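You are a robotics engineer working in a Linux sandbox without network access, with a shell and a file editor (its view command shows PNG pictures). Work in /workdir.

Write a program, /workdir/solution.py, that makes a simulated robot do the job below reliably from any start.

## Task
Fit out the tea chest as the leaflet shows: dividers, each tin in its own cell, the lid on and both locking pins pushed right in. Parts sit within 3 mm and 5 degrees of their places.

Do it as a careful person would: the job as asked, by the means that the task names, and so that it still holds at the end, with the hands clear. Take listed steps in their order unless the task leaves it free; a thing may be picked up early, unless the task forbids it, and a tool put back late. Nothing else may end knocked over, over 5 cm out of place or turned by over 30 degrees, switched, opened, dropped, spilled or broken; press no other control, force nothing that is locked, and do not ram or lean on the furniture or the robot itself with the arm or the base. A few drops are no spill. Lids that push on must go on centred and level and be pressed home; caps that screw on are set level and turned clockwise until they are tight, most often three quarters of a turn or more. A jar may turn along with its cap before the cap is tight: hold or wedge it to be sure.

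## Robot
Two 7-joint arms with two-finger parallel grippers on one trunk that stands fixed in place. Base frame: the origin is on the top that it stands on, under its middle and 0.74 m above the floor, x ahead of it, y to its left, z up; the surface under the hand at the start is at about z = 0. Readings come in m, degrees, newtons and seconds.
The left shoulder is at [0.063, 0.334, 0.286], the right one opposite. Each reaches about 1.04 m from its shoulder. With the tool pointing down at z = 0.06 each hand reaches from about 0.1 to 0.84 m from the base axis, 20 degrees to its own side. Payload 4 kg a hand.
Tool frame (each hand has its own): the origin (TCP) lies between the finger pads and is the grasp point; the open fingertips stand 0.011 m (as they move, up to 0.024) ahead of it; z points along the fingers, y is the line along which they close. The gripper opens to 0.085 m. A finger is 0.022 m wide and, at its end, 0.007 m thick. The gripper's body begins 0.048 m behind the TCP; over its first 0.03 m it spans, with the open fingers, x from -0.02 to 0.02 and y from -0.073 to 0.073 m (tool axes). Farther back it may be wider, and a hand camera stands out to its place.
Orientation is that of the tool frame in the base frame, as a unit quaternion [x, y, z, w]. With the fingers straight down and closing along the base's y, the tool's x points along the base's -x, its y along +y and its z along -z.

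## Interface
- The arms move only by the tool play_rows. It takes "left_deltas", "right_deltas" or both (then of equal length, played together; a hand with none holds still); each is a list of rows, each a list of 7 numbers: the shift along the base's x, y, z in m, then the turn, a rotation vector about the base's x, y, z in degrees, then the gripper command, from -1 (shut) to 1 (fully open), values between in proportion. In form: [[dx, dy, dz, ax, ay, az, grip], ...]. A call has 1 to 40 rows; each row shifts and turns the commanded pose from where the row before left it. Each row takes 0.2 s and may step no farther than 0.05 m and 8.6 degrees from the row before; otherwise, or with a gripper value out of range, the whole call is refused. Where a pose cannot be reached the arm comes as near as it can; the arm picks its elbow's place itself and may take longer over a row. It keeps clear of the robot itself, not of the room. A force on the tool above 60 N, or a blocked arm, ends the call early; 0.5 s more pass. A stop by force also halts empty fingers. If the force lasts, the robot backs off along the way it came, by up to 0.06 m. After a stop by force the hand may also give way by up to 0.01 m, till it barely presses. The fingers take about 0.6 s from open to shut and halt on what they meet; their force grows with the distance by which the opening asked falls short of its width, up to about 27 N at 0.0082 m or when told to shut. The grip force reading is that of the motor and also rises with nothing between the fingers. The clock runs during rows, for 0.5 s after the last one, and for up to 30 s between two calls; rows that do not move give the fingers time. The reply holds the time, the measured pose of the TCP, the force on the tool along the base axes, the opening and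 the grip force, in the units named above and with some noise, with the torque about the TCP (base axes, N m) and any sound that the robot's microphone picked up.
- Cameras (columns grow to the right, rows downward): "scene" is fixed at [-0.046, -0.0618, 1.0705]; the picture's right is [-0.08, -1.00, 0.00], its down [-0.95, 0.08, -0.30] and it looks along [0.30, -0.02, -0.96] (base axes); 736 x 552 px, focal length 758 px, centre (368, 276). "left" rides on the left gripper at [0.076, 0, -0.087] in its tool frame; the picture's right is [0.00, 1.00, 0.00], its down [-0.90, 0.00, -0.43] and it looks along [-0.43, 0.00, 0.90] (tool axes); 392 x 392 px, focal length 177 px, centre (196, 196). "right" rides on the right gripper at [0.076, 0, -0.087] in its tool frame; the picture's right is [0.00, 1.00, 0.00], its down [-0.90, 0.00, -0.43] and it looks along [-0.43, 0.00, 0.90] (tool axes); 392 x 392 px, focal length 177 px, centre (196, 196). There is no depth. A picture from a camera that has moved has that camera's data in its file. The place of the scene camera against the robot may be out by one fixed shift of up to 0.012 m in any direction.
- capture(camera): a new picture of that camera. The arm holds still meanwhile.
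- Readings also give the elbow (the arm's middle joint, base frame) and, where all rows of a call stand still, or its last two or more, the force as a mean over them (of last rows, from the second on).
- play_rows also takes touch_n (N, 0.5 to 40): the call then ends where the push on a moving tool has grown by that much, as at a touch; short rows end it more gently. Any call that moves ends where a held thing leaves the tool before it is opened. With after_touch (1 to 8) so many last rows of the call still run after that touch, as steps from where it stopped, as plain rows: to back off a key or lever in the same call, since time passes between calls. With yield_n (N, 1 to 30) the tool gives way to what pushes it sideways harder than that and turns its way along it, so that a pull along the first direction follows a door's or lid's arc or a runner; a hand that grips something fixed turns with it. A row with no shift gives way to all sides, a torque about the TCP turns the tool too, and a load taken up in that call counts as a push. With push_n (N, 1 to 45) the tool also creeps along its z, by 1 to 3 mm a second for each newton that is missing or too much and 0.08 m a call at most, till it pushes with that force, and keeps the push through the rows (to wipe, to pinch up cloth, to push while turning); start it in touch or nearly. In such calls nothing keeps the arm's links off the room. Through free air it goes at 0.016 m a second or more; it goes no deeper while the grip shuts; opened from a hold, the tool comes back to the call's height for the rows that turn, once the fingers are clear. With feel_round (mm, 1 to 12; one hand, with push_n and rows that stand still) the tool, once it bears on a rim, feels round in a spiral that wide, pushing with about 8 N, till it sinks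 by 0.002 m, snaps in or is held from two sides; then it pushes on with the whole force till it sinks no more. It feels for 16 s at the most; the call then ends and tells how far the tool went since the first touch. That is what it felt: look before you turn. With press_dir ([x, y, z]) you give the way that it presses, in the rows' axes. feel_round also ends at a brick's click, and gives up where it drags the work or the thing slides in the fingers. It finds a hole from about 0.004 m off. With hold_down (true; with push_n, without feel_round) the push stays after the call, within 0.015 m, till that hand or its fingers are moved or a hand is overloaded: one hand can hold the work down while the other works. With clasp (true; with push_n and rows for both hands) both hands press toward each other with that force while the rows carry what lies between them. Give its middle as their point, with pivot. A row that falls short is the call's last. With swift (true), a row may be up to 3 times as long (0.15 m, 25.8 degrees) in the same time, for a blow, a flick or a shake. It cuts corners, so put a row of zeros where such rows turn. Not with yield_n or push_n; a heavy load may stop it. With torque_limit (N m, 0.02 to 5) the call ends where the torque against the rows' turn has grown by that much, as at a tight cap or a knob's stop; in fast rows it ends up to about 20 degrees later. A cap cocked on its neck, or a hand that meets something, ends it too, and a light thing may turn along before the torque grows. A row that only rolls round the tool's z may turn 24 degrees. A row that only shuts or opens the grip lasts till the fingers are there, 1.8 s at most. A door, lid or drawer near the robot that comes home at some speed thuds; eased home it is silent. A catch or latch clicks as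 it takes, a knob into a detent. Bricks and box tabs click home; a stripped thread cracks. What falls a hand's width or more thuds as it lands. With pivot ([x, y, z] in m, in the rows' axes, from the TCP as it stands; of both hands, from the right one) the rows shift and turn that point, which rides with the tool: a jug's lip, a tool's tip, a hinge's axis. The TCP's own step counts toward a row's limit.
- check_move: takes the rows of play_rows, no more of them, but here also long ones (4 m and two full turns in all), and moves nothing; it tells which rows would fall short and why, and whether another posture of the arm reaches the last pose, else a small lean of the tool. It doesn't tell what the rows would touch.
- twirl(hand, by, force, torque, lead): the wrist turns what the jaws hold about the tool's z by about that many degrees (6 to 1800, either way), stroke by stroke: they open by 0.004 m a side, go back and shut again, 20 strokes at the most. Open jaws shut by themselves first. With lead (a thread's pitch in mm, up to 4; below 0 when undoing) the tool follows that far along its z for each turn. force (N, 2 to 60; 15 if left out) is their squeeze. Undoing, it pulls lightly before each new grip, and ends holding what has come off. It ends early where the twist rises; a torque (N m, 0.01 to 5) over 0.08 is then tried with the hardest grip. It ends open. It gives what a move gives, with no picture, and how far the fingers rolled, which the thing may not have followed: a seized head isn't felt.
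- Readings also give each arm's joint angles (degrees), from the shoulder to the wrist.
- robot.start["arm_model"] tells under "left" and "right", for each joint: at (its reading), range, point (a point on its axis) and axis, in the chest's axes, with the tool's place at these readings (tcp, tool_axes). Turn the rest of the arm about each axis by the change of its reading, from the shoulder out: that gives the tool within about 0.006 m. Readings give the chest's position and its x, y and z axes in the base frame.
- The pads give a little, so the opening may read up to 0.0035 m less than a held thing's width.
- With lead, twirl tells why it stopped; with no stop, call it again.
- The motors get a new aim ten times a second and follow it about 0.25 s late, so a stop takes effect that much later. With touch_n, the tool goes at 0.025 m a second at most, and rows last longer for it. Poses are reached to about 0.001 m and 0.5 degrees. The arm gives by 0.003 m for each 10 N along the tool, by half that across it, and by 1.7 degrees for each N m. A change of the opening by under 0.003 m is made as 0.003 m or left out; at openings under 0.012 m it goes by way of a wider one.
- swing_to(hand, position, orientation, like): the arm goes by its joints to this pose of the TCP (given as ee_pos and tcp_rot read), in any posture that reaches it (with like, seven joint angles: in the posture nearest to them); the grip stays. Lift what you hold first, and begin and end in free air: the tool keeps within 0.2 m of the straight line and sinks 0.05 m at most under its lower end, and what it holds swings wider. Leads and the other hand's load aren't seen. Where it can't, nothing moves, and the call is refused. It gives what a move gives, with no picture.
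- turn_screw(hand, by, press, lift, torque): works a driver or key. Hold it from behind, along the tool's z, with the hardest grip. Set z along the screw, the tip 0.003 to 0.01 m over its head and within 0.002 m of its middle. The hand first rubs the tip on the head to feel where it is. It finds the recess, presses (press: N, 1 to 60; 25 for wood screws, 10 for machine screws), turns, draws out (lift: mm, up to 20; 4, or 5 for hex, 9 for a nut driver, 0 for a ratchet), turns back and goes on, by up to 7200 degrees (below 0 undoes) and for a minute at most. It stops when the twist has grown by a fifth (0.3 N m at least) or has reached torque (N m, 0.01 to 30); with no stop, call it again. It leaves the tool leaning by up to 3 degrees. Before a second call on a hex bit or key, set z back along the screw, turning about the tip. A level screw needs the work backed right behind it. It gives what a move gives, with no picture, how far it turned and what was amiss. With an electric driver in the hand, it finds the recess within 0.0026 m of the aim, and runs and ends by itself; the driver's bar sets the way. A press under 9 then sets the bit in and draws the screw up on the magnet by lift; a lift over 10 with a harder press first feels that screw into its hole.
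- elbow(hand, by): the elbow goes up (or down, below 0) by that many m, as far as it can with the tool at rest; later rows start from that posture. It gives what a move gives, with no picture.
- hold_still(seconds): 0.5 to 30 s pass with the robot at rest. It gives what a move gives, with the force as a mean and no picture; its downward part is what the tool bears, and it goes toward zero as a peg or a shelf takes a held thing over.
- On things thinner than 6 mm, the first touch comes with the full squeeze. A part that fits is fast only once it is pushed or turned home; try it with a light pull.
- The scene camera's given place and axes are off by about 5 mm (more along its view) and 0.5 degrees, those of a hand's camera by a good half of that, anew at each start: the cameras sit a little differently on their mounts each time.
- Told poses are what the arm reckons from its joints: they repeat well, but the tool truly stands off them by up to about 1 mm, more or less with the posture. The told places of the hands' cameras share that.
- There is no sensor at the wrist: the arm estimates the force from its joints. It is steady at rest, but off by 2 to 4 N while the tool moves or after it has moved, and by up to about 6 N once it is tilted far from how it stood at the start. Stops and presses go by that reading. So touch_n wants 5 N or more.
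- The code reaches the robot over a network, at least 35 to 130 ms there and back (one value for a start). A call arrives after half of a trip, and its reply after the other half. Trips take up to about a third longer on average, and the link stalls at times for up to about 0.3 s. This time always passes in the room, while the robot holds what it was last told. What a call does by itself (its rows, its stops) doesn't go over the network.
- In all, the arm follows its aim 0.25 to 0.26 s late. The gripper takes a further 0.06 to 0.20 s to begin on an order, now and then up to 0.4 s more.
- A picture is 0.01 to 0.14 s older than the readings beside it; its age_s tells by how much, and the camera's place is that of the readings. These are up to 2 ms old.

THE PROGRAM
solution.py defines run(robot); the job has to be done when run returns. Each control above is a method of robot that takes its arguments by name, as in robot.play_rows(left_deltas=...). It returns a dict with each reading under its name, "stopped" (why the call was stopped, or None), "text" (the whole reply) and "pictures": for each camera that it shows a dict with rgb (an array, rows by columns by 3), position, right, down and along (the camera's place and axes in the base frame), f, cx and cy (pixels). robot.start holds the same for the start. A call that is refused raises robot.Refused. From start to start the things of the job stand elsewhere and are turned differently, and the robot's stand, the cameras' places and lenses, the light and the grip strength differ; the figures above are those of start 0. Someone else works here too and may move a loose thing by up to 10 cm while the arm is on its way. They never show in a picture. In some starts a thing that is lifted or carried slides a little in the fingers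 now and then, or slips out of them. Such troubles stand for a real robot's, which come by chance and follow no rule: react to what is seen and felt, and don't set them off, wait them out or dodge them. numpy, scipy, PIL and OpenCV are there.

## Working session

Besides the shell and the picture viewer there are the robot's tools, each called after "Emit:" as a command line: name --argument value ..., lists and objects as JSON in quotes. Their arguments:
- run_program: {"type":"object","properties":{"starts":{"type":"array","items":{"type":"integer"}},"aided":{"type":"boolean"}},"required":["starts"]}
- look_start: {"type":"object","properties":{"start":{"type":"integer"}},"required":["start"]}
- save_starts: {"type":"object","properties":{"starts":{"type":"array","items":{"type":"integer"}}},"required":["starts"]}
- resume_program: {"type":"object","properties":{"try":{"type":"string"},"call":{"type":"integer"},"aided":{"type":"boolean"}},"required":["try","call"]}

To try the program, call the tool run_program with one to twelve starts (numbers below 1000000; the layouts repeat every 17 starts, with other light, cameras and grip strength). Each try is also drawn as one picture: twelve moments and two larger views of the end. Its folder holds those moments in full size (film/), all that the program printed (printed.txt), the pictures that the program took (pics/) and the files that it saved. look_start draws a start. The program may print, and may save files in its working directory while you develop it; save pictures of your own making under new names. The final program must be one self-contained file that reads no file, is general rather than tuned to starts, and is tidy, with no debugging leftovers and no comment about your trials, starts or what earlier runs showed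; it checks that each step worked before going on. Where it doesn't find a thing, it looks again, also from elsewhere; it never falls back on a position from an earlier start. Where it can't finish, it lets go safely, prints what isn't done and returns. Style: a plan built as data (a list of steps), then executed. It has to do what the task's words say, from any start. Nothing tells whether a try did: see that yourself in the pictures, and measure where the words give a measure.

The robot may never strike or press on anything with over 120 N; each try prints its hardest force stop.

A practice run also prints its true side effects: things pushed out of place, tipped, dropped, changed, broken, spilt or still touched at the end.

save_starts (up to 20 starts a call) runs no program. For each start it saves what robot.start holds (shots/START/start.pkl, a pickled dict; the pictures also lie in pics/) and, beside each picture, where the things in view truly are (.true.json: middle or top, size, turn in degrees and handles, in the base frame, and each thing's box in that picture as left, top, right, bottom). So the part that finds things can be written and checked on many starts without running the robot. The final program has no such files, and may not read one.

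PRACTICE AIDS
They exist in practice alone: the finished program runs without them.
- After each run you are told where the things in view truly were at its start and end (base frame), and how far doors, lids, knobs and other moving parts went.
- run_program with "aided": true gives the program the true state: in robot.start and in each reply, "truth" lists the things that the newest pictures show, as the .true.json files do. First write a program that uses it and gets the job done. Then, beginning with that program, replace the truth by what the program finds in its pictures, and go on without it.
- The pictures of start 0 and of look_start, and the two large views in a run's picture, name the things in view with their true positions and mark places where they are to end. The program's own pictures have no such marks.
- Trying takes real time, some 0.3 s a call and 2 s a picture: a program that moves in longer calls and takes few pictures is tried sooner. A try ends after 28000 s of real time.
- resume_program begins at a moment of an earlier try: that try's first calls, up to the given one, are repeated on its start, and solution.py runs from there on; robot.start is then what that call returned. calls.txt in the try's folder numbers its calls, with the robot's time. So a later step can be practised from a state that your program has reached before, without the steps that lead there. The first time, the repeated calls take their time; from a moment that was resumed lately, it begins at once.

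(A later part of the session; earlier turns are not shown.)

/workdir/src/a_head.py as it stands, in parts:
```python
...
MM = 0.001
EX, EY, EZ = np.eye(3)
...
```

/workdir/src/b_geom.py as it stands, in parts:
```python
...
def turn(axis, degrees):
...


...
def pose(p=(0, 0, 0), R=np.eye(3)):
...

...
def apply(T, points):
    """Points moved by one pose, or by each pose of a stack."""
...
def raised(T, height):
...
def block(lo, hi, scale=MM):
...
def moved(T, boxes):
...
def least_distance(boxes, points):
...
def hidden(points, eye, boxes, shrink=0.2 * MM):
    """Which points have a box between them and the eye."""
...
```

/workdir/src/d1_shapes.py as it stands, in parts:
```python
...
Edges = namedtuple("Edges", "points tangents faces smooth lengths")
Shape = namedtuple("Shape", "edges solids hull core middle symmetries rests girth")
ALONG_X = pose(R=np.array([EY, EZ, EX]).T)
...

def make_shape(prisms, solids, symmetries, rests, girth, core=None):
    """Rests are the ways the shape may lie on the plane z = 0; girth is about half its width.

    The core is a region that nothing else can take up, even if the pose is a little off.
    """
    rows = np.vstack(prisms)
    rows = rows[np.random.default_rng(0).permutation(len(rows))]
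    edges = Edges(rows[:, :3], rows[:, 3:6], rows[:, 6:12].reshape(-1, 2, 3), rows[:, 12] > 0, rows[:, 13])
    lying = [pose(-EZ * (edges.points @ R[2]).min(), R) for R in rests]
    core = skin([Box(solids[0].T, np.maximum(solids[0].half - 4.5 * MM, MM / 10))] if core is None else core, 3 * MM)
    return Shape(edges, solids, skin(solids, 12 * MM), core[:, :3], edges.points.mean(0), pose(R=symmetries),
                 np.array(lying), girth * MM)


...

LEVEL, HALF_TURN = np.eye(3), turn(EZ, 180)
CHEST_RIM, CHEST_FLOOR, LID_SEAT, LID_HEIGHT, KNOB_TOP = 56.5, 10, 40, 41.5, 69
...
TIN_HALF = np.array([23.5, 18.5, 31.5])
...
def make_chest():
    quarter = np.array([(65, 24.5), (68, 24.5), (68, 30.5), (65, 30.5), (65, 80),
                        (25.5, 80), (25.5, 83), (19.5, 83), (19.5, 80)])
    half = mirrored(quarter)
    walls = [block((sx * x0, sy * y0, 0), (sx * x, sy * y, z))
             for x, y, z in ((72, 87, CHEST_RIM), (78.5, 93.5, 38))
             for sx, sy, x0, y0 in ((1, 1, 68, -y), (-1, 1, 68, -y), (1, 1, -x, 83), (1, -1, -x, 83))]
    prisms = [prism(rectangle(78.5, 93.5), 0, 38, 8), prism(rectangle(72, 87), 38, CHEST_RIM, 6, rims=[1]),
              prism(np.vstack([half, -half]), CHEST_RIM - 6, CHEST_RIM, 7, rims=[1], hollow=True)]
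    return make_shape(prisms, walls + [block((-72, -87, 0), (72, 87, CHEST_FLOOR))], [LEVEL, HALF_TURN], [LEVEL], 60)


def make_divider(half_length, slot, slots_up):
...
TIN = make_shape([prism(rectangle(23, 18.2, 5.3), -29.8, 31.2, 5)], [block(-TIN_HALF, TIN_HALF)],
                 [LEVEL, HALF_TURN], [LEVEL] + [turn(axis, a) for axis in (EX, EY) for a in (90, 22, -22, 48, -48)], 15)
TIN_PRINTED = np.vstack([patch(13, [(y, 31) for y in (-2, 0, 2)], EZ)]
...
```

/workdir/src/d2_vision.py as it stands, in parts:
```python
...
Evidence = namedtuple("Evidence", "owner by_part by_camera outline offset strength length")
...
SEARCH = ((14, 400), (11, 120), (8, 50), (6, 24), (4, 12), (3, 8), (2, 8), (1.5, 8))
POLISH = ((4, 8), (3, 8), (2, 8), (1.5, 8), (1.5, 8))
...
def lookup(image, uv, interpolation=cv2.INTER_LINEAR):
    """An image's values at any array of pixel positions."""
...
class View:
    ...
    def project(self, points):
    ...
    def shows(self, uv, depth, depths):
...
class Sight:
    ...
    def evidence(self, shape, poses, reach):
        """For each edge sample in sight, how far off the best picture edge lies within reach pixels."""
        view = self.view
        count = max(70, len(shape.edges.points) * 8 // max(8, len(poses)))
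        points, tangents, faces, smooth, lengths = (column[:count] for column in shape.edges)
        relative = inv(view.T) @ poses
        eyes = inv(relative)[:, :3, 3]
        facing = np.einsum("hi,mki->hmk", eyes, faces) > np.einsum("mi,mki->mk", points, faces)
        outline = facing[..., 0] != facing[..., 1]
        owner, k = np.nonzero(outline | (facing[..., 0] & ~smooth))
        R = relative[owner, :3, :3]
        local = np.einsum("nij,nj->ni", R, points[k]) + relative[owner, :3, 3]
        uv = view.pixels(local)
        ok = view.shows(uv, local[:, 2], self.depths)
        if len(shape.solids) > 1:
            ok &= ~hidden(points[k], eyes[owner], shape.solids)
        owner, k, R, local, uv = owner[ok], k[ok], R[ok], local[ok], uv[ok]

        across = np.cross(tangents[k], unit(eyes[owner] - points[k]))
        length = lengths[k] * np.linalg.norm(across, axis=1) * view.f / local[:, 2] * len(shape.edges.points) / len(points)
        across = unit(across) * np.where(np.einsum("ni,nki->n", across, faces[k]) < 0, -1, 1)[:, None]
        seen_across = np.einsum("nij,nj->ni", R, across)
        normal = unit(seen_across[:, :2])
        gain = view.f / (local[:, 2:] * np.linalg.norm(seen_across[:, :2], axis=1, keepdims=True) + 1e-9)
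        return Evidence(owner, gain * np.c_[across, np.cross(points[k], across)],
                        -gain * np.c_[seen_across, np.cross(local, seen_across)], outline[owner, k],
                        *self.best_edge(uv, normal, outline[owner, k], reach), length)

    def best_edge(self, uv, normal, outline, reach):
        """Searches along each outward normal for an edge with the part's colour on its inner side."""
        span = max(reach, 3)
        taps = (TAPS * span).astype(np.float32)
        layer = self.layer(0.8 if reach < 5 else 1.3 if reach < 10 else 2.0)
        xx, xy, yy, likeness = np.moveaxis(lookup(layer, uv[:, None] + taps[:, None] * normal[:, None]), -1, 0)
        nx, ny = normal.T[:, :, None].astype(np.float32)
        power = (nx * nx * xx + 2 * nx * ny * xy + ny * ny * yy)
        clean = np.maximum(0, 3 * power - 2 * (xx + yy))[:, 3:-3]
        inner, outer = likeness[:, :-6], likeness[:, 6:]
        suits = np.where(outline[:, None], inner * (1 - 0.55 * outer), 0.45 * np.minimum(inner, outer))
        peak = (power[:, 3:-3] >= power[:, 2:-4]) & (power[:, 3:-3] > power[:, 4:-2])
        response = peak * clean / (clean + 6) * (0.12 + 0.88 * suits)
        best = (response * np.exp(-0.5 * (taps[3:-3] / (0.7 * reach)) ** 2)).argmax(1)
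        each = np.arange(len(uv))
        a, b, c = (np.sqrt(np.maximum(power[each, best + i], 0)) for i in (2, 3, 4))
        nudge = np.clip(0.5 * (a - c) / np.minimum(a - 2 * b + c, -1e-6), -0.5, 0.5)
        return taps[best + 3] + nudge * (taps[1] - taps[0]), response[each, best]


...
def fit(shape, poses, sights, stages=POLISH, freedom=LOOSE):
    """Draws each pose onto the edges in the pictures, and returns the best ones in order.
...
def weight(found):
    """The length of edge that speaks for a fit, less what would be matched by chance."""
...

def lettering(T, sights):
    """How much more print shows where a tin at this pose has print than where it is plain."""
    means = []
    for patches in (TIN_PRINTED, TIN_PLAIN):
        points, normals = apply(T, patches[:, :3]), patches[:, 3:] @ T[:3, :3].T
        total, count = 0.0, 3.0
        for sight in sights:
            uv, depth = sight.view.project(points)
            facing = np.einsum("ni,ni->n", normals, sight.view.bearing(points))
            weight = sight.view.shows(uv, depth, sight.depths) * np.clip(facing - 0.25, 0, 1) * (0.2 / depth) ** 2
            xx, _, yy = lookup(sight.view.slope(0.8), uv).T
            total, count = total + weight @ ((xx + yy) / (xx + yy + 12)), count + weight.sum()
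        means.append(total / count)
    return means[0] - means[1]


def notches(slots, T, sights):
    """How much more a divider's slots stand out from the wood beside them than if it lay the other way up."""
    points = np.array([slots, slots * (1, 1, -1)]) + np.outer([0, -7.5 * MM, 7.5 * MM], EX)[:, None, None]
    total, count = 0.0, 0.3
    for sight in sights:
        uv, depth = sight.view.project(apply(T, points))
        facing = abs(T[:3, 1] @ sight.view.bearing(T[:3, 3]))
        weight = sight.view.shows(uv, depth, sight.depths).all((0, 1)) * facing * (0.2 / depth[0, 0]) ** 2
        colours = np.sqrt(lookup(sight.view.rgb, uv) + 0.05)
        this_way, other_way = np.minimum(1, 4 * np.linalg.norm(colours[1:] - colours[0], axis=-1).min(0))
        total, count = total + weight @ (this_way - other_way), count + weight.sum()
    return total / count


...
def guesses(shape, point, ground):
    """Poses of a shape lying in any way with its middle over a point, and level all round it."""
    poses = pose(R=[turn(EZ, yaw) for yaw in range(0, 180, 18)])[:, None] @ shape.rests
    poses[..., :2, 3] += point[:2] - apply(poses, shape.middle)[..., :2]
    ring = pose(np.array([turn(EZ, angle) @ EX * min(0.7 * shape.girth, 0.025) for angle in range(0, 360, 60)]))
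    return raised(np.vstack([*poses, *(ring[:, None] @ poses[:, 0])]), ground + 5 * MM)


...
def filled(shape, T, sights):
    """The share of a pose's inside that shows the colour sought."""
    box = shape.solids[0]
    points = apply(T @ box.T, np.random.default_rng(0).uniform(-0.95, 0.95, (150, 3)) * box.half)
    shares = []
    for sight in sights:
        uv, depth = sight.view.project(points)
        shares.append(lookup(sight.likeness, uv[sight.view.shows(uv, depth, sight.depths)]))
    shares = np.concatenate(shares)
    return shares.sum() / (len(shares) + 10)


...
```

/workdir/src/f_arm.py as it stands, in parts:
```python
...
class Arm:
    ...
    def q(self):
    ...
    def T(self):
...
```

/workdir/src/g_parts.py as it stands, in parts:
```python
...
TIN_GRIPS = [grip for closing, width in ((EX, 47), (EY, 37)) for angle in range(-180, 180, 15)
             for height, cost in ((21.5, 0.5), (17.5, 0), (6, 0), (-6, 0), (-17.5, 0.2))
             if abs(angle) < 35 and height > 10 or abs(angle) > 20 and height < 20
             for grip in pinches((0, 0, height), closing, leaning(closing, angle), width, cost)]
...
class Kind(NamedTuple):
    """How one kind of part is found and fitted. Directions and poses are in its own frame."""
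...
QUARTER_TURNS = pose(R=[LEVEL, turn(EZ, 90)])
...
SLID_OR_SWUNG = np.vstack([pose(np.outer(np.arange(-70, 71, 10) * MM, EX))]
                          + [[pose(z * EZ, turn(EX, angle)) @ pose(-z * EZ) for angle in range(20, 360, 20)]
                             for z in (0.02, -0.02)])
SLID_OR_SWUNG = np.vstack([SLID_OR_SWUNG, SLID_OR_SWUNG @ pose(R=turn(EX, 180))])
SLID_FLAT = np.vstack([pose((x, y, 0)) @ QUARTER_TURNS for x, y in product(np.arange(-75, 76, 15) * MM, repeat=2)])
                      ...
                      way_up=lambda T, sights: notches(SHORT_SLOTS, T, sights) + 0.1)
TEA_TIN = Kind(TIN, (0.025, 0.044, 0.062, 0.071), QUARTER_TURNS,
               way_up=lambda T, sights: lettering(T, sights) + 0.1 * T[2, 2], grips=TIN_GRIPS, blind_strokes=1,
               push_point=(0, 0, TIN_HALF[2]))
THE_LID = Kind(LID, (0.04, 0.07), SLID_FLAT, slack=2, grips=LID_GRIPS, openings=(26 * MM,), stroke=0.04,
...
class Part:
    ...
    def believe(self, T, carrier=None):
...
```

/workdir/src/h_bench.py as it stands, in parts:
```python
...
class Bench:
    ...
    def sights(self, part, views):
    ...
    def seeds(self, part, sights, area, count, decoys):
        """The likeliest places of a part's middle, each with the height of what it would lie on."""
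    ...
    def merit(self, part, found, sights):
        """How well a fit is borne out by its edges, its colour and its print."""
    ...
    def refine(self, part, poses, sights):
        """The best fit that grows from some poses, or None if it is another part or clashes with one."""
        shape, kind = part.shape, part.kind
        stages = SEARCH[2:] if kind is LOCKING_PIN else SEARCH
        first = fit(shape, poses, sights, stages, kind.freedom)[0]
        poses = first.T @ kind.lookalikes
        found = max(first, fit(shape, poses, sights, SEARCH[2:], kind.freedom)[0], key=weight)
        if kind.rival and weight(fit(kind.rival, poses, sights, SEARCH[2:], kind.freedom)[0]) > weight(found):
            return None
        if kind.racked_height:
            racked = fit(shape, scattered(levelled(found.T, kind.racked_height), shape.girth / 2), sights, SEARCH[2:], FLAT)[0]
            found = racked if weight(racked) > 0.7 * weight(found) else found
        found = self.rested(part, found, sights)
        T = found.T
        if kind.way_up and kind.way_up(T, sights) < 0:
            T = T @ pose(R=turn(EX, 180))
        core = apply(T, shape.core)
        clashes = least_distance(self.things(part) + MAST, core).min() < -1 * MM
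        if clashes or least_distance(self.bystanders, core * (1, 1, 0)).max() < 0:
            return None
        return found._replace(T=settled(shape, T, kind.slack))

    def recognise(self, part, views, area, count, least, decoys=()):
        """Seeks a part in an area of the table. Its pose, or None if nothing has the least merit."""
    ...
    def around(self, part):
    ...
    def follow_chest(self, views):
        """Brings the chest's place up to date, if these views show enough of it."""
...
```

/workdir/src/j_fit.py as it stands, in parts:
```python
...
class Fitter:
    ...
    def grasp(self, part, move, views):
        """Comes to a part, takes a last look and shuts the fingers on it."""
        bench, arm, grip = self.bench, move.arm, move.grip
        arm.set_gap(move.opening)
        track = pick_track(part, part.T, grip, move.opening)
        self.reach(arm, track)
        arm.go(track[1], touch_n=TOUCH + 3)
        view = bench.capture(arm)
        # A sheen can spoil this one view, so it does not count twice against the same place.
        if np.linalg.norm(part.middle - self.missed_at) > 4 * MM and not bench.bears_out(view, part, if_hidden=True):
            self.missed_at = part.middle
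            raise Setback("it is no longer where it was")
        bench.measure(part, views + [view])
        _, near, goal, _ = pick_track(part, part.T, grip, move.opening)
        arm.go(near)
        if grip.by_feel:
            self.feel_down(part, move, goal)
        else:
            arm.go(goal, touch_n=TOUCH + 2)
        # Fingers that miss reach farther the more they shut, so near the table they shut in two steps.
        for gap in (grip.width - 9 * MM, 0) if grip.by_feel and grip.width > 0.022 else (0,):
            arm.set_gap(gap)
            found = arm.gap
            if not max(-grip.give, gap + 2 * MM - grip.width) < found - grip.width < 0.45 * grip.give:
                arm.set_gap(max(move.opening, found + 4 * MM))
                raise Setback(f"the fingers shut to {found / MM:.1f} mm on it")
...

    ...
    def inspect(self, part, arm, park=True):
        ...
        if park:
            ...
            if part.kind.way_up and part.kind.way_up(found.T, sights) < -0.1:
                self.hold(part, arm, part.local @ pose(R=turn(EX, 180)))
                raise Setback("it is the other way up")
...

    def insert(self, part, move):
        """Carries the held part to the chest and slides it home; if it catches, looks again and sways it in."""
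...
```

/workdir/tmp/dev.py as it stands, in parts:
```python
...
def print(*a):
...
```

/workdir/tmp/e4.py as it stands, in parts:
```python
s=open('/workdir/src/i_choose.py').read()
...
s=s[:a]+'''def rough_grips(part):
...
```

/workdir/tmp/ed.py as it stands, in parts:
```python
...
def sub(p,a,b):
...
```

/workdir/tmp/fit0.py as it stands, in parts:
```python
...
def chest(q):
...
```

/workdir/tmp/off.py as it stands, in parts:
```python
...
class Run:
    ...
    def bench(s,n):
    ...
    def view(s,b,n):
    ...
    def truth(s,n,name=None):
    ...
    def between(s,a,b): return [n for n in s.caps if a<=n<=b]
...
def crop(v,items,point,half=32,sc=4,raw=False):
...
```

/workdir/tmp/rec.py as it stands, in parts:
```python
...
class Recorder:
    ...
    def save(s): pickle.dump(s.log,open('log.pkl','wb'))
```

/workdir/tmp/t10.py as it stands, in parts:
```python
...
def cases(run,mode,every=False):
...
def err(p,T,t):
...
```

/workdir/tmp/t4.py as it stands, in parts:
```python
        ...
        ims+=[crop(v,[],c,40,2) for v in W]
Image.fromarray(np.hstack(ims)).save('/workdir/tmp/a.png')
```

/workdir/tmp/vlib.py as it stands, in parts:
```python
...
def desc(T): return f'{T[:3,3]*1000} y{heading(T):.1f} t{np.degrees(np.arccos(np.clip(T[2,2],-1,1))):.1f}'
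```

```bash
cd /workdir/tmp && cat > v7.py <<'EOF'
# v7.py RUN a b NAME : crops round the true place of a part
from off import *
run,a,b_,name=sys.argv[1],int(sys.argv[2]),int(sys.argv[3]),sys.argv[4]
R=Run(run); caps=R.between(a,b_)[::int(os.environ.get('S',1))]; b=R.bench(caps[-1]); T=[t for k in caps for t in R.truth(k,name)]
c=np.array(eval(os.environ['C']))/1000 if 'C' in os.environ else np.array(T[-1]['centre']); print(T[-1:] ); ims=[]; H=int(os.environ.get('H',48))
for k in caps:
    v=R.view(b,k); uv,z=v.project(c)
    if z>0 and (uv>10).all() and (uv<380).all():
        im=crop(v,[],c,H,3).copy(); cv2.putText(im,str(k),(3,14),0,.5,(255,255,0)); ims.append(im)
ims=ims[:12]; ims+=[ims[0]*0]*(-len(ims)%4)
Image.fromarray(np.vstack([np.hstack(ims[i:i+4]) for i in range(0,len(ims),4)])).save('/workdir/tmp/a.png')
EOF
python3 v7.py 021_start34 375 440 "red tin"; grep -l "t180\|t17[0-9]" /workdir/runs/*/dev.txt; grep -h "tin" /workdir/runs/02[01]*/dev.txt | head -0; for r in /workdir/runs/0{13,14,19,20,21}*; do grep -H "locate .*t1[5-8][0-9]" $r/dev.txt | sed 's/.workdir.runs.//' | cut -c1-170; done | head -40
```

```text
[{'name': 'red tea tin', 'centre': [0.465, -0.34, 0.032], 'size': [0.047, 0.037, 0.063], 'yaw': -11.0, 'tilt': 180, 'foot_top_z': [0.0, 0.063]}]
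/workdir/runs/013_start2/dev.txt
/workdir/runs/015_start13/dev.txt
/workdir/runs/015_start14/dev.txt
/workdir/runs/015_start3/dev.txt
/workdir/runs/017_start25/dev.txt
/workdir/runs/017_start27/dev.txt
/workdir/runs/017_start28/dev.txt
/workdir/runs/017_start32/dev.txt
/workdir/runs/018_start39/dev.txt
/workdir/runs/018_start42/dev.txt
/workdir/runs/018_start49/dev.txt
/workdir/runs/020_start18/dev.txt
/workdir/runs/020_start29/dev.txt
/workdir/runs/021_start34/dev.txt
/workdir/runs/021_start71/dev.txt
013_start2/dev.txt:[1465 2345s c150] locate [-32.6 -17.9  34.4] y111.9 t174.0 2 views merit 0.19 | truth d=[-226.6  248.1   -1.6] y-147.0 t12
020_start18/dev.txt:[920 1896s c222] locate [ 530.6 -318.7    5.9] y123.5 t0.0 2 views merit 0.36 | truth d=[ 0.1 -0.8 -0.1] y124.0 t173
020_start29/dev.txt:[886 1944s c167] locate [ 450.  -327.7   14.8] y-118.2 t0.0 2 views merit 0.37 | truth d=[ 0.6  0.4 -0.2] y-118.0 t177
021_start34/dev.txt:[589 1446s c272] locate [ 464.5 -340.1   31.5] y-11.5 t180.0 3 views merit 0.24 | truth d=[-0.5 -0.1 -0.5] y-11.0 t180
021_start71/dev.txt:[1077 2329s c253] locate [ 463.8 -212.9    5.8] y-4.2 t0.0 2 views merit 0.45 | truth d=[-0.2  1.  -0.2] y-4.0 t172
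021_start73/dev.txt:[514 1067s c120] locate [329.6 284.8  38.9] y133.8 t162.7 2 views merit 0.21 | truth d=[-0.4  0.8  0.9] y134.0 t163
```

View /workdir/tmp/a.png

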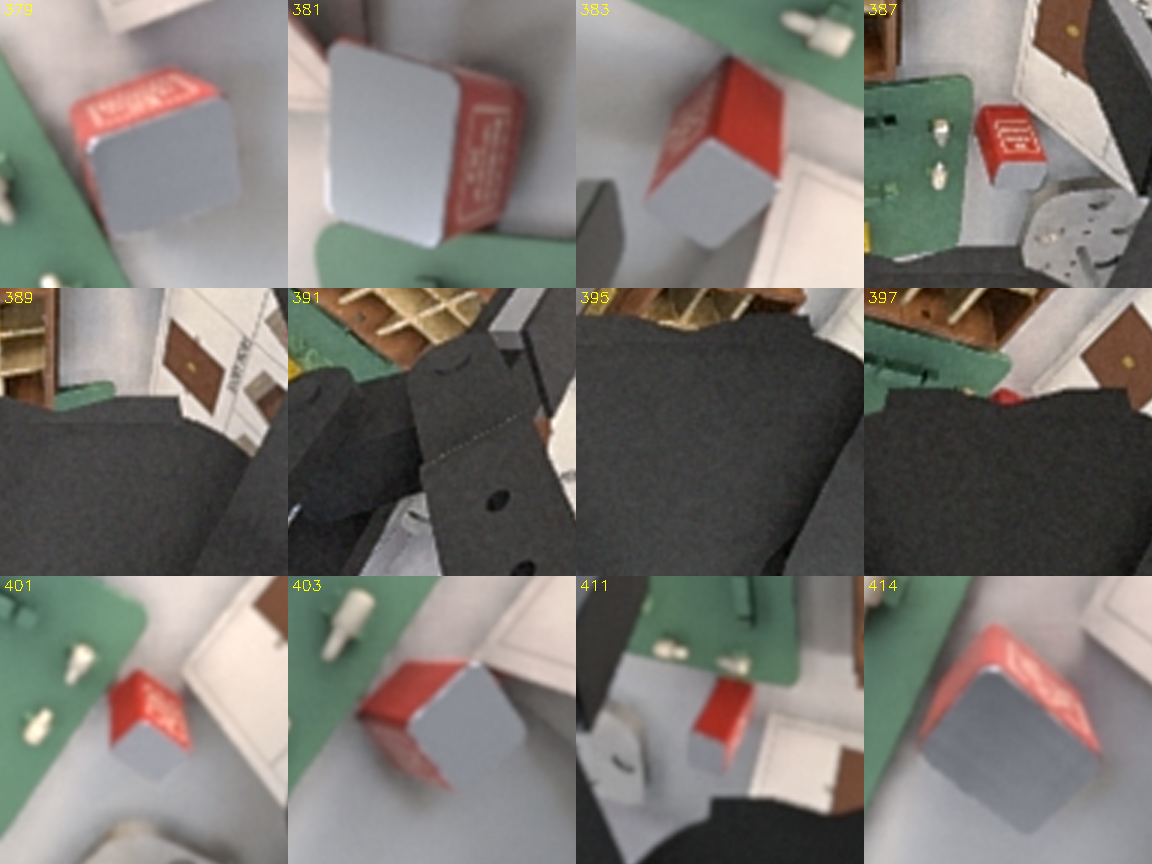

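```bash
cd /workdir/tmp && cat ed.py && (ALL=1 timeout 550 python3 t10.py " tin" 020_start21 020_start26 021_start34 021_start73 > base_t10a.txt 2>&1 &  ALL=1 timeout 550 python3 t10.py " tin" 021_start71 020_start59 019_start40 021_start78 > base_t10b.txt 2>&1; wait); cat base_t10a.txt base_t10b.txt
```

```text
import glob
def sub(p,a,b):
    p='/workdir/'+p if '/' in p else glob.glob(f'/workdir/src/{p}*.py')[0]; s=open(p).read(); assert s.count(a)==1,(p,a[:60],s.count(a)); open(p,'w').write(s.replace(a,b))
...........................................171 823 [166 174  19] t90 | was d[ 0.7 -0.1 -0.5] y-1 t90 | now d[ 6.  -2.3  9.3] y-3 t98 1s
............059 586 [ 42 247  19] t90 | was d[ 0.6 -1.4 -0.5] y0 t90 | now None 1s
....059 716 [ 260 -196   28] t90 | was d[-0.5  0.8  1.9] y0 t90 | now d[-1.9  0.8  2. ] y-1 t90 1s
.........................
```

```bash
cd /workdir/tmp && python3 - <<'EOF'
from ed import sub
sub('d1','Shape = namedtuple("Shape", "edges solids hull core middle symmetries rests girth")',
 'Shape = namedtuple("Shape", "edges solids hull core middle symmetries rests girth bare")')
sub('d1','''def make_shape(prisms, solids, symmetries, rests, girth, core=None):
    """Rests are the ways the shape may lie on the plane z = 0; girth is about half its width.

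    The core is a region that nothing else can take up, even if the pose is a little off.
    """''','''def make_shape(prisms, solids, symmetries, rests, girth, core=None, bare=()):
    """Rests are the ways the shape may lie on the plane z = 0; girth is about half its width.

    The core is a region that nothing else can take up, even if the pose is a little off.
    Bare are the boxes round an end that lacks the shape's colour.
    """''')
sub('d1','np.array(lying), girth * MM)','np.array(lying), girth * MM, bare)')
sub('d1','''                 [LEVEL, HALF_TURN], [LEVEL] + [turn(axis, a) for axis in (EX, EY) for a in (90, 22, -22, 48, -48)], 15)''',
'''                 [LEVEL, HALF_TURN],
                 [LEVEL, UPSIDE_DOWN] + [turn(axis, a) for axis in (EX, EY) for a in (90, 22, -22, 48, -48)], 15,
                 bare=[block((-24, -19, -31), (24, 19, -29))])''')
sub('d1','LEVEL, HALF_TURN = np.eye(3), turn(EZ, 180)','LEVEL, HALF_TURN, UPSIDE_DOWN = np.eye(3), turn(EZ, 180), turn(EX, 180)')
sub('d2','''        return Evidence(owner, gain * np.c_[across, np.cross(points[k], across)],
                        -gain * np.c_[seen_across, np.cross(local, seen_across)], outline[owner, k],
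                        *self.best_edge(uv, normal, outline[owner, k], reach), length)

    def best_edge(self, uv, normal, outline, reach):''','''        bare = (least_distance(shape.bare, points) < 0)[k] & facing[owner, k, 1]
        return Evidence(owner, gain * np.c_[across, np.cross(points[k], across)],
                        -gain * np.c_[seen_across, np.cross(local, seen_across)], outline[owner, k],
                        *self.best_edge(uv, normal, outline[owner, k], bare, reach), length)

    def best_edge(self, uv, normal, outline, bare, reach):''')
sub('d2','''        peak = (power''','''        suits = np.maximum(suits, bare[:, None] * np.where(outline[:, None], 0.4 * (1 - inner), np.abs(inner - outer)))
        peak = (power''')
sub('d2','''    shares = []
    for sight in sights:
        uv, depth = sight.view.project(points)
        shares.append(lookup(sight.likeness, uv[sight.view.shows(uv, depth, sight.depths)]))''','''    shares = []
    for sight in sights:
        view = sight.view
        uv, depth = view.project(points)
        shown = view.shows(uv, depth, sight.depths) & ~hidden(points, view.T[:3, 3], moved(T, shape.bare))
        shares.append(lookup(sight.likeness, uv[shown]))''')
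sub('d2','''    return raised(np.vstack([*poses, *(ring[:, None] @ poses[:, 0])]), ground + 5 * MM)''',
'''    level = np.vstack(poses[:, np.abs(shape.rests[:, 2, 2]) > 0.99])
    return raised(np.vstack([*poses, *(ring[:, None] @ level)]), ground + 5 * MM)''')
sub('d2','''def notches(''','''def lid_uppermost(T, sights):
    """How much better a tin's print suits this pose than the one the other way up."""
    return (lettering(T, sights) - lettering(flipped(T), sights)) / 2 + 0.1 * T[2, 2]


def notches(''')
sub('d2','''def lettering(''','''def flipped(T):
    return T @ pose(R=UPSIDE_DOWN)


def lettering(''')
sub('g_','SLID_OR_SWUNG @ pose(R=turn(EX, 180))','flipped(SLID_OR_SWUNG)')
sub('g_','''TEA_TIN = Kind(TIN, (0.025, 0.044, 0.062, 0.071), QUARTER_TURNS,
               way_up=lambda T, sights: lettering(T, sights) + 0.1 * T[2, 2], grips=TIN_GRIPS, blind_strokes=1,
               push_point=(0, 0, TIN_HALF[2]))''','''TEA_TIN = Kind(TIN, (0.025, 0.044, 0.062, 0.071), np.vstack([QUARTER_TURNS, flipped(QUARTER_TURNS)]),
               way_up=lid_uppermost, grips=TIN_GRIPS, blind_strokes=1, push_point=(0, 0, TIN_HALF[2]))''')
sub('h_','T = T @ pose(R=turn(EX, 180))','T = flipped(T)')
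sub('j_','part.local @ pose(R=turn(EX, 180))','flipped(part.local)')
sub('j_','# A sheen can spoil this one view, so it does not count twice against the same place.','# A single view can mislead, so it does not count twice against the same place.')
EOF
python3 t13.py 021_start34 375 386 "red tin"; python3 t13.py 021_start34 412 440 "red tin"; K=10 S=10 python3 t13.py 021_start34 385 411 "red tin"
```

```text
[379, 383] [ 0.1 -0.4 -0.4] t180/180 merit 0.36 0s
[414, 418] [-0.6 -0.2 -0.5] t180/180 merit 0.33 0s
[416, 422] [-0.8 -0.1 -0.5] t180/180 merit 0.35 0s
[418, 424] [-0.4  0.3 -0.5] t180/180 merit 0.45 0s
[422, 424, 426] None
[424, 426, 428] None
[426, 428, 430] None
[428, 430, 434] None
[430, 436] [ 0.1 -0.3 -0.5] t180/180 merit 0.42 0s
[434, 438] [ 0.1 -0.2 -0.5] t180/180 merit 0.47 0s
[436, 440] [ 0.2 -0.2 -0.5] t180/180 merit 0.60 0s
[387, 411] [ 0.8 -0.4 -0.5] t0/180 merit 0.12 8s
```

```bash
cd /workdir/tmp && python3 v7.py 021_start34 420 436 "red tin"; (ALL=1 timeout 550 python3 t10.py " tin" 020_start21 020_start26 021_start34 021_start73 > new_t10a.txt 2>&1 &  ALL=1 timeout 550 python3 t10.py " tin" 021_start71 020_start59 019_start40 021_start78 > new_t10b.txt 2>&1; wait); cat new_t10a.txt; echo; cat new_t10b.txt
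```

```text
[{'name': 'red tea tin', 'centre': [0.465, -0.34, 0.032], 'size': [0.047, 0.037, 0.063], 'yaw': -11.0, 'tilt': 180, 'foot_top_z': [0.0, 0.063]}]
...021 398 [322 103  24] t79 | was d[-0.1  1.   0.1] y0 t79 | now None 1s
........................
...............171 823 [166 174  19] t90 | was d[ 0.7 -0.1 -0.5] y-1 t90 | now d[ 7.3 -2.4  9.3] y-3 t98 1s
...........................................
```

View /workdir/tmp/a.png

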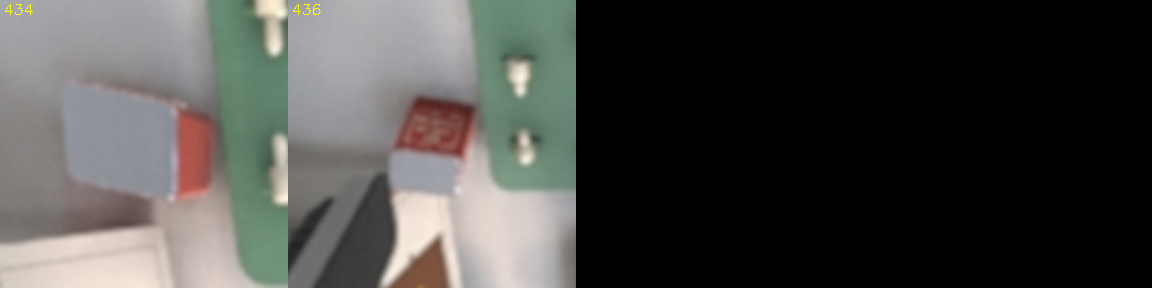

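```bash
cd /workdir/tmp && cat > q9.py <<'EOF'
# q9.py RUN KEY n : debug recognise at a logged locate
from t10 import *
for R,n,b,p,V,t,T0 in cases(sys.argv[1],sys.argv[2],True):
    if n!=int(sys.argv[3]): continue
    print(p.name,t,[v.n for v in V]); S=b.sights(p,V)
    if os.environ.get('NOPRIOR'): p.believe(None)
    area=np.clip(T0[:2,3]+[[-.15],[.15]],*b.area)
    starts=[guesses(p.shape,s,s[3]) for s in b.seeds(p,S,area,4,())]
    if p.boxes: starts.insert(0,np.vstack([p.T[None],guesses(p.shape,p.middle,0.)]))
    res=[]
    for P in starts:
        f1=fit(p.shape,P,S,SEARCH,p.kind.freedom)[0]; f=b.refine(p,P,S)
        print(np.round(P[0,:3,3]*1000),'first',err(p,f1.T,t),'%.2f'%f1.support,'| ',f and (err(p,f.T,t),'sup %.2f seen %.0f merit %.2f let %.2f'%(f.support,f.seen,b.merit(p,f,S),lettering(f.T,S))))
        res.append(f or f1)
    Image.fromarray(np.vstack([np.hstack([crop(v,it,np.array(t['centre']),60,3) for v in V]) for it in ([],[(p.shape,res[0].T)])])).save('/workdir/tmp/a.png')
EOF
python3 q9.py 020_start21 " tin" 398; cp a.png b.png; python3 q9.py 021_start71 " tin" 823; python3 -c "
from PIL import Image; import numpy as np
a,b=[np.array(Image.open(f)) for f in ('b.png','a.png')]; Image.fromarray(np.hstack([a,b])).save('a.png')"
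```

```text
blue tin {'name': 'blue tea tin', 'centre': [0.322, 0.103, 0.024], 'size': [0.047, 0.037, 0.063], 'yaw': 0.0, 'tilt': 79, 'foot_top_z': [0.0, 0.048]} [393, 395, 398]
[322. 104.  24.] first d[-0.1  1.  -0.7] y0 t79 0.60 |  None
[334. 116.  35.] first d[-0.1  2.3 -0.4] y0 t101 0.59 |  None
[334.  89.  35.] first d[-0.1  2.3 -0.4] y0 t101 0.58 |  None
[307. 125.  35.] first d[-1.   7.9 -0.1] y0 t76 0.36 |  ('d[-0.1  0.9  0.1] y0 t79', 'sup 0.61 seen 595 merit 0.54 let 0.38')
[307.  98.  35.] first d[-0.4  1.  -0.7] y1 t79 0.54 |  None
white tin {'name': 'white tea tin', 'centre': [0.166, 0.174, 0.019], 'size': [0.047, 0.037, 0.063], 'yaw': -76.0, 'tilt': 90, 'foot_top_z': [0.0, 0.037]} [821, 823]
[167. 174.  18.] first d[ 3.5 -0.8 -1.4] y28 t86 0.27 |  ('d[ 6.  -3.8  4.5] y25 t90', 'sup 0.25 seen 572 merit 0.07 let 0.02')
[170. 177.  35.] first d[ 6.  -1.8  2.7] y-1 t81 0.23 |  ('d[ 7.3 -2.4  9.3] y-3 t98', 'sup 0.27 seen 567 merit 0.26 let 0.37')
[152. 141.  35.] first d[ -8.5 -27.7  24.7] y84 t13 0.13 |  ('d[ -8.7 -23.7  26.5] y87 t20', 'sup 0.15 seen 584 merit 0.04 let -0.00')
[197. 150.  35.] first d[ 20.8 -13.7  -0.5] y-27 t86 0.17 |  ('d[ 17.2 -12.7   4.5] y-31 t90', 'sup 0.14 seen 589 merit 0.04 let 0.01')
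[125. 159.  35.] first d[-43.  -19.5   7.4] y1 t80 0.10 |  ('d[-43.5 -19.5   8. ] y1 t99', 'sup 0.11 seen 549 merit 0.06 let 0.17')
```

View /workdir/tmp/a.png

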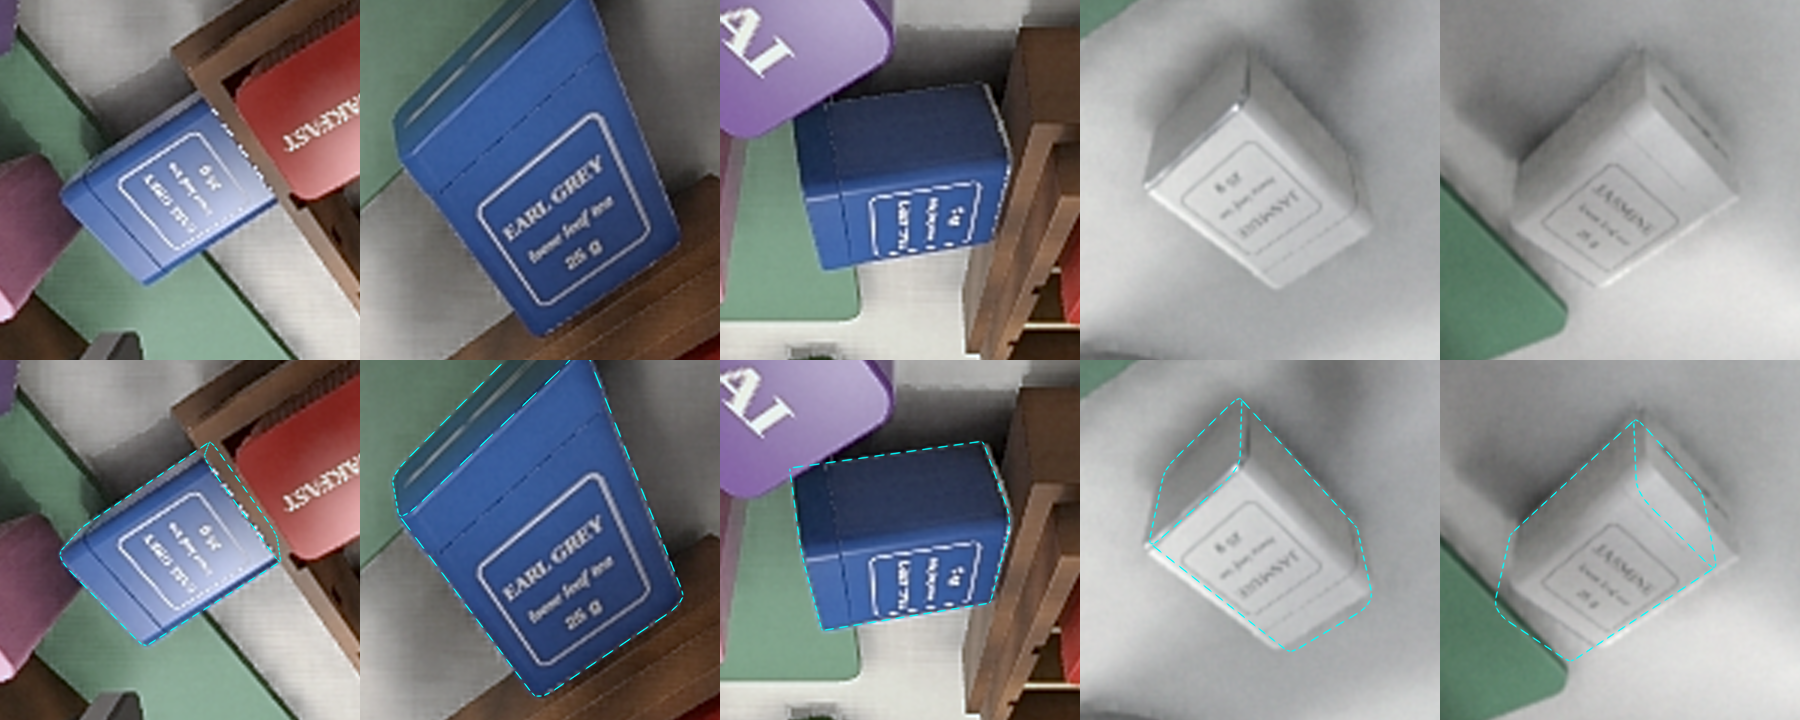

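```bash
cd /workdir/tmp && python3 - <<'EOF'
from ed import sub
sub('h_','drops = np.arange(-4, 7, 0.2) * MM','drops = np.arange(-4 * MM, np.clip(shape.girth, 7 * MM, 15 * MM), 0.2 * MM)')
EOF
python3 q9.py 021_start71 " tin" 823; cat > q10.py <<'EOF'
from t10 import *
for R,n,b,p,V,t,T0 in cases('020_start21',' tin',True):
    if n!=398: continue
    print(desc(b.chest.T)); b.follow_chest(V); print(desc(b.chest.T))
    S=b.sights(p,V); P=np.vstack([p.T[None],guesses(p.shape,p.middle,0.)])
    f1=fit(p.shape,P,S,SEARCH,p.kind.freedom)[0]; print(err(p,f1.T,t),f1[1:])
    for f in fit(p.shape,f1.T@p.kind.lookalikes,S,SEARCH[2:],p.kind.freedom):
        core=apply(f.T,p.shape.core); print(err(p,f.T,t),f[1:],weight(f),[(q.name,round(least_distance(q.boxes,core).min()*1000,1)) for q in [b.chest]+b.parts if q is not p and q.boxes and least_distance(q.boxes,core).min()<.004])
EOF
python3 q10.py
```

```text
white tin {'name': 'white tea tin', 'centre': [0.166, 0.174, 0.019], 'size': [0.047, 0.037, 0.063], 'yaw': -76.0, 'tilt': 90, 'foot_top_z': [0.0, 0.037]} [821, 823]
[167. 174.  18.] first d[ 3.5 -0.8 -1.4] y28 t86 0.27 |  ('d[ 6.  -3.8  4.5] y25 t90', 'sup 0.25 seen 572 merit 0.07 let 0.02')
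[170. 177.  35.] first d[ 6.  -1.8  2.7] y-1 t81 0.23 |  ('d[ 7.3 -2.4  9.3] y-3 t98', 'sup 0.27 seen 567 merit 0.26 let 0.37')
[152. 141.  35.] first d[ -8.5 -27.7  24.7] y84 t13 0.13 |  ('d[ -8.7 -23.7  26.5] y87 t20', 'sup 0.15 seen 584 merit 0.04 let -0.00')
[197. 150.  35.] first d[ 20.8 -13.7  -0.5] y-27 t86 0.17 |  ('d[ 17.2 -12.7   4.5] y-31 t90', 'sup 0.14 seen 589 merit 0.04 let 0.01')
[125. 159.  35.] first d[-43.  -19.5   7.4] y1 t80 0.10 |  ('d[-43.5 -19.5   8. ] y1 t99', 'sup 0.11 seen 549 merit 0.06 let 0.17')
[284.09 -24.22   0.  ] y0.0 t0.0
[283.99 -24.09   0.  ] y-0.1 t0.0
d[-0.1  1.  -0.7] y0 t79 (np.float64(0.6037526272248137), np.float64(594.7187168999823))
d[-0.1  2.3 -0.4] y0 t101 (np.float64(0.6183093507485199), np.float64(594.4680302898038)) 278.3949373057695 [('pink tin', np.float64(-2.1))]
d[-0.1  1.  -0.7] y0 t79 (np.float64(0.6136196018614267), np.float64(594.4733679036227)) 275.609506144699 [('pink tin', np.float64(-0.7))]
d[-1.3  2.3 -2.9] y56 t100 (np.float64(0.34522761098196836), np.float64(567.7716602008002)) 110.84470480426815 [('pink tin', np.float64(-1.7))]
d[-0.4  1.2 -2.5] y65 t79 (np.float64(0.2943929180462384), np.float64(562.6155013836341)) 81.23769398283041 [('pink tin', np.float64(-0.9))]
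```

```bash
cd /workdir/tmp && cat > q10.py <<'EOF'
from t10 import *
for R,n,b,p,V,t,T0 in cases('021_start71',' tin',True):
    if n!=823: continue
    S=b.sights(p,V)
    P=np.array([pose(t['centre'],turn(EZ,t['yaw'])@turn(EX,a)) for a in (90,-90)]+[pose(t['centre'],turn(EZ,t['yaw'])@turn(EY,a)) for a in (90,-90)])
    for f in fit(p.shape,P,S,POLISH): print('true',err(p,f.T,t),np.round(f[1:],2),round(weight(f)),'let %.2f'%lettering(f.T,S), 'merit %.2f'%b.merit(p,f,S))
    for s in b.seeds(p,S,b.around(p),1,()):
        P=guesses(p.shape,s,s[3]); print(len(P))
        for k in range(1,9):
            F=fit(p.shape,P,S,SEARCH[:k]); d=[np.linalg.norm(f.T[:3,3]-t['centre'])*1000 for f in F]; i=int(np.argmin(d)); print(k,len(F),'nearest',i,err(p,F[i].T,t),'%.2f'%F[i].support,'best',err(p,F[0].T,t),'%.2f'%F[0].support)
EOF
python3 q10.py
```

```text
true d[ 0.8  0.  -1.1] y-1 t91 [  0.33 572.11] 103 let 0.24 merit 0.24
true d[-0.6 -0.3 -1.2] y-0 t89 [  0.33 571.85] 102 let -0.34 merit 0.30
true d[ 0.1  1.  -0.1] y69 t87 [  0.13 547.31] -10 let 0.26 merit 0.10
true d[-0.1  1.8 -0.2] y76 t92 [  0.13 549.18] -12 let -0.24 merit 0.09
240
1 240 nearest 86 d[ -5.3 -16.4   7.4] y-50 t172 0.11 best d[-10.3 -44.9  24.8] y67 t178 0.19
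2 120 nearest 114 d[ -1.2 -14.6   5.9] y-60 t176 0.10 best d[-11.5 -18.2  16.9] y-87 t172 0.20
3 50 nearest 10 d[ -7.1 -16.6  13. ] y-72 t9 0.19 best d[-10.9 -28.2  25.6] y87 t14 0.23
4 24 nearest 13 d[ -6.9 -16.9  13.6] y-71 t8 0.19 best d[-13.4 -20.4  25.7] y-87 t8 0.21
5 12 nearest 10 d[ -6.6 -16.9  13.6] y-70 t8 0.17 best d[-11.7 -16.3  16.9] y-89 t172 0.21
6 8 nearest 4 d[-11.5 -15.9  16.7] y-88 t172 0.16 best d[-10.8 -24.4  25.9] y88 t19 0.18
7 8 nearest 1 d[-11.4 -15.8  16.7] y-88 t172 0.14 best d[-10.8 -24.6  26.3] y88 t19 0.15
8 8 nearest 2 d[-11.2 -15.6  16.5] y-88 t172 0.13 best d[-10.6 -24.7  26.5] y88 t19 0.14
```

```bash
cd /workdir/tmp && cat > t14.py <<'EOF'
# t14.py KEY RUN.. : redo locates without a prior (only the colour seeds), count good/bad
from t10 import *
import re
good=bad=0; t0=time.time()
for run in sys.argv[2:]:
    for R,n,b,p,V,t,T0 in cases(run,sys.argv[1],True):
        if os.environ.get('ODD') and t['tilt']<5 and p.colour not in('white','black'): continue
        if np.linalg.norm(p.middle-b.chest.middle)<.16: b.follow_chest(V)
        area=b.around(p); p.believe(None); T=b.recognise(p,V,area,4,.15)
        ok=T is not None and np.linalg.norm(T[:3,3]-t['centre'])<.0032 and abs(np.degrees(np.arccos(np.clip(T[2,2],-1,1)))-t['tilt'])<6
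        good+=ok; bad+=not ok
        if not ok: print(run[1:3]+run[9:],n,p.colour,len(V),'t%d'%t['tilt'],err(p,T,t),flush=True)
print('good',good,'bad',bad,'%.0fs'%(time.time()-t0))
EOF
A=$(cd ../runs; ls -d 019_* 020_start{18,19,21,24}); B=$(cd ../runs; ls -d 021_* 020_start{26,29,31,59}); (ODD=1 python3 t14.py " tin" $A > a14.txt 2>&1 & ODD=1 python3 t14.py " tin" $B > b14.txt 2>&1; wait); cat a14.txt b14.txt
```

```text
1937 455 white 2 t90 None
1961 481 black 3 t90 d[129.7 102.6  37.4] y26 t59
1966 618 white 2 t0 None
2018 680 white 2 t0 None
2021 398 blue 3 t79 None
2024 419 orange 3 t57 d[6.  0.  3.6] y1 t56
good 49 bad 6 23s
2029 470 black 2 t0 d[ -57.4 -120.2    9.9] y71 t69
2029 681 white 3 t90 None
2029 758 white 2 t0 None
2059 689 black 2 t90 d[  8.  -13.8   5.3] y2 t6
2147 534 green 3 t90 d[ 2.  -2.9 -0.5] y-1 t90
2171 571 blue 3 t90 None
2171 823 white 2 t90 d[ 7.3 -2.4  9.3] y-3 t98
2179 801 white 2 t90 None
good 57 bad 8 28s
```

```bash
cd /workdir/tmp && cp ../src/d2_vision.py /tmp/d2_keep.py && cp ../src/g_parts.py /tmp/g_keep.py && python3 - <<'EOF'
from ed import sub
sub('g_','''TEA_TIN = Kind(TIN, (0.025, 0.044, 0.062, 0.071), np.vstack([QUARTER_TURNS, flipped(QUARTER_TURNS)]),
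               way_up''','''TEA_TIN = Kind(TIN, (0.025, 0.044, 0.062, 0.071), JOGGED,
               way_up''')
sub('g_','''SPUN = ''','''JOGGED = np.vstack([pose(shift) @ np.vstack([QUARTER_TURNS, flipped(QUARTER_TURNS)])
                    for shift in product((0, -8 * MM, 8 * MM), repeat=3)])
SPUN = ''')
EOF
cat > ab14.sh <<'EOF'
#!/bin/bash
cd /workdir/tmp
A=$(cd ../runs; ls -d 019_* 020_start{18,19,21,24}); B=$(cd ../runs; ls -d 021_* 020_start{26,29,31,59}); (python3 t14.py "$1" $A > a14.txt 2>&1 & python3 t14.py "$1" $B > b14.txt 2>&1; wait); cat a14.txt b14.txt
EOF
chmod +x ab14.sh; ODD=1 ./ab14.sh " tin"; python3 - <<'EOF'
from ed import sub
sub('d2','''    level = np.vstack(poses[:, np.abs(shape.rests[:, 2, 2]) > 0.99])''','''    level = np.vstack(poses[:, np.abs(shape.rests[:, 2, :3]).max(1) > 0.99])''')
EOF
echo ---; ODD=1 ./ab14.sh " tin"
```

```text
1937 455 white 2 t90 None
1961 481 black 3 t90 d[122.  102.4  35.7] y28 t56
1966 618 white 2 t0 None
2018 680 white 2 t0 None
good 51 bad 4 22s
2029 470 black 2 t0 d[ -57.9 -117.5   15. ] y8 t70
2029 681 white 3 t90 None
2029 758 white 2 t0 None
2059 689 black 2 t90 d[  5.8 -14.    8.2] y6 t10
2147 506 green 2 t90 d[-0.4  1.2  6.8] y35 t92
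2147 534 green 3 t90 d[ 2.  -2.9 -0.5] y-1 t90
2171 571 blue 3 t90 None
2179 801 white 2 t90 None
good 57 bad 8 28s
---
2018 680 white 2 t0 None
good 54 bad 1 24s
2029 470 black 2 t0 d[ -57.9 -117.5   15. ] y8 t70
2029 681 white 3 t90 None
2029 707 white 2 t90 d[-7.1 -7.8 -0.5] y89 t90
2029 758 white 2 t0 None
2147 506 green 2 t90 d[-2.2 -0.6  2.3] y0 t90
2147 534 green 3 t90 d[ 2.  -2.9 -0.5] y-1 t90
2171 571 blue 3 t90 None
good 58 bad 7 32s
```

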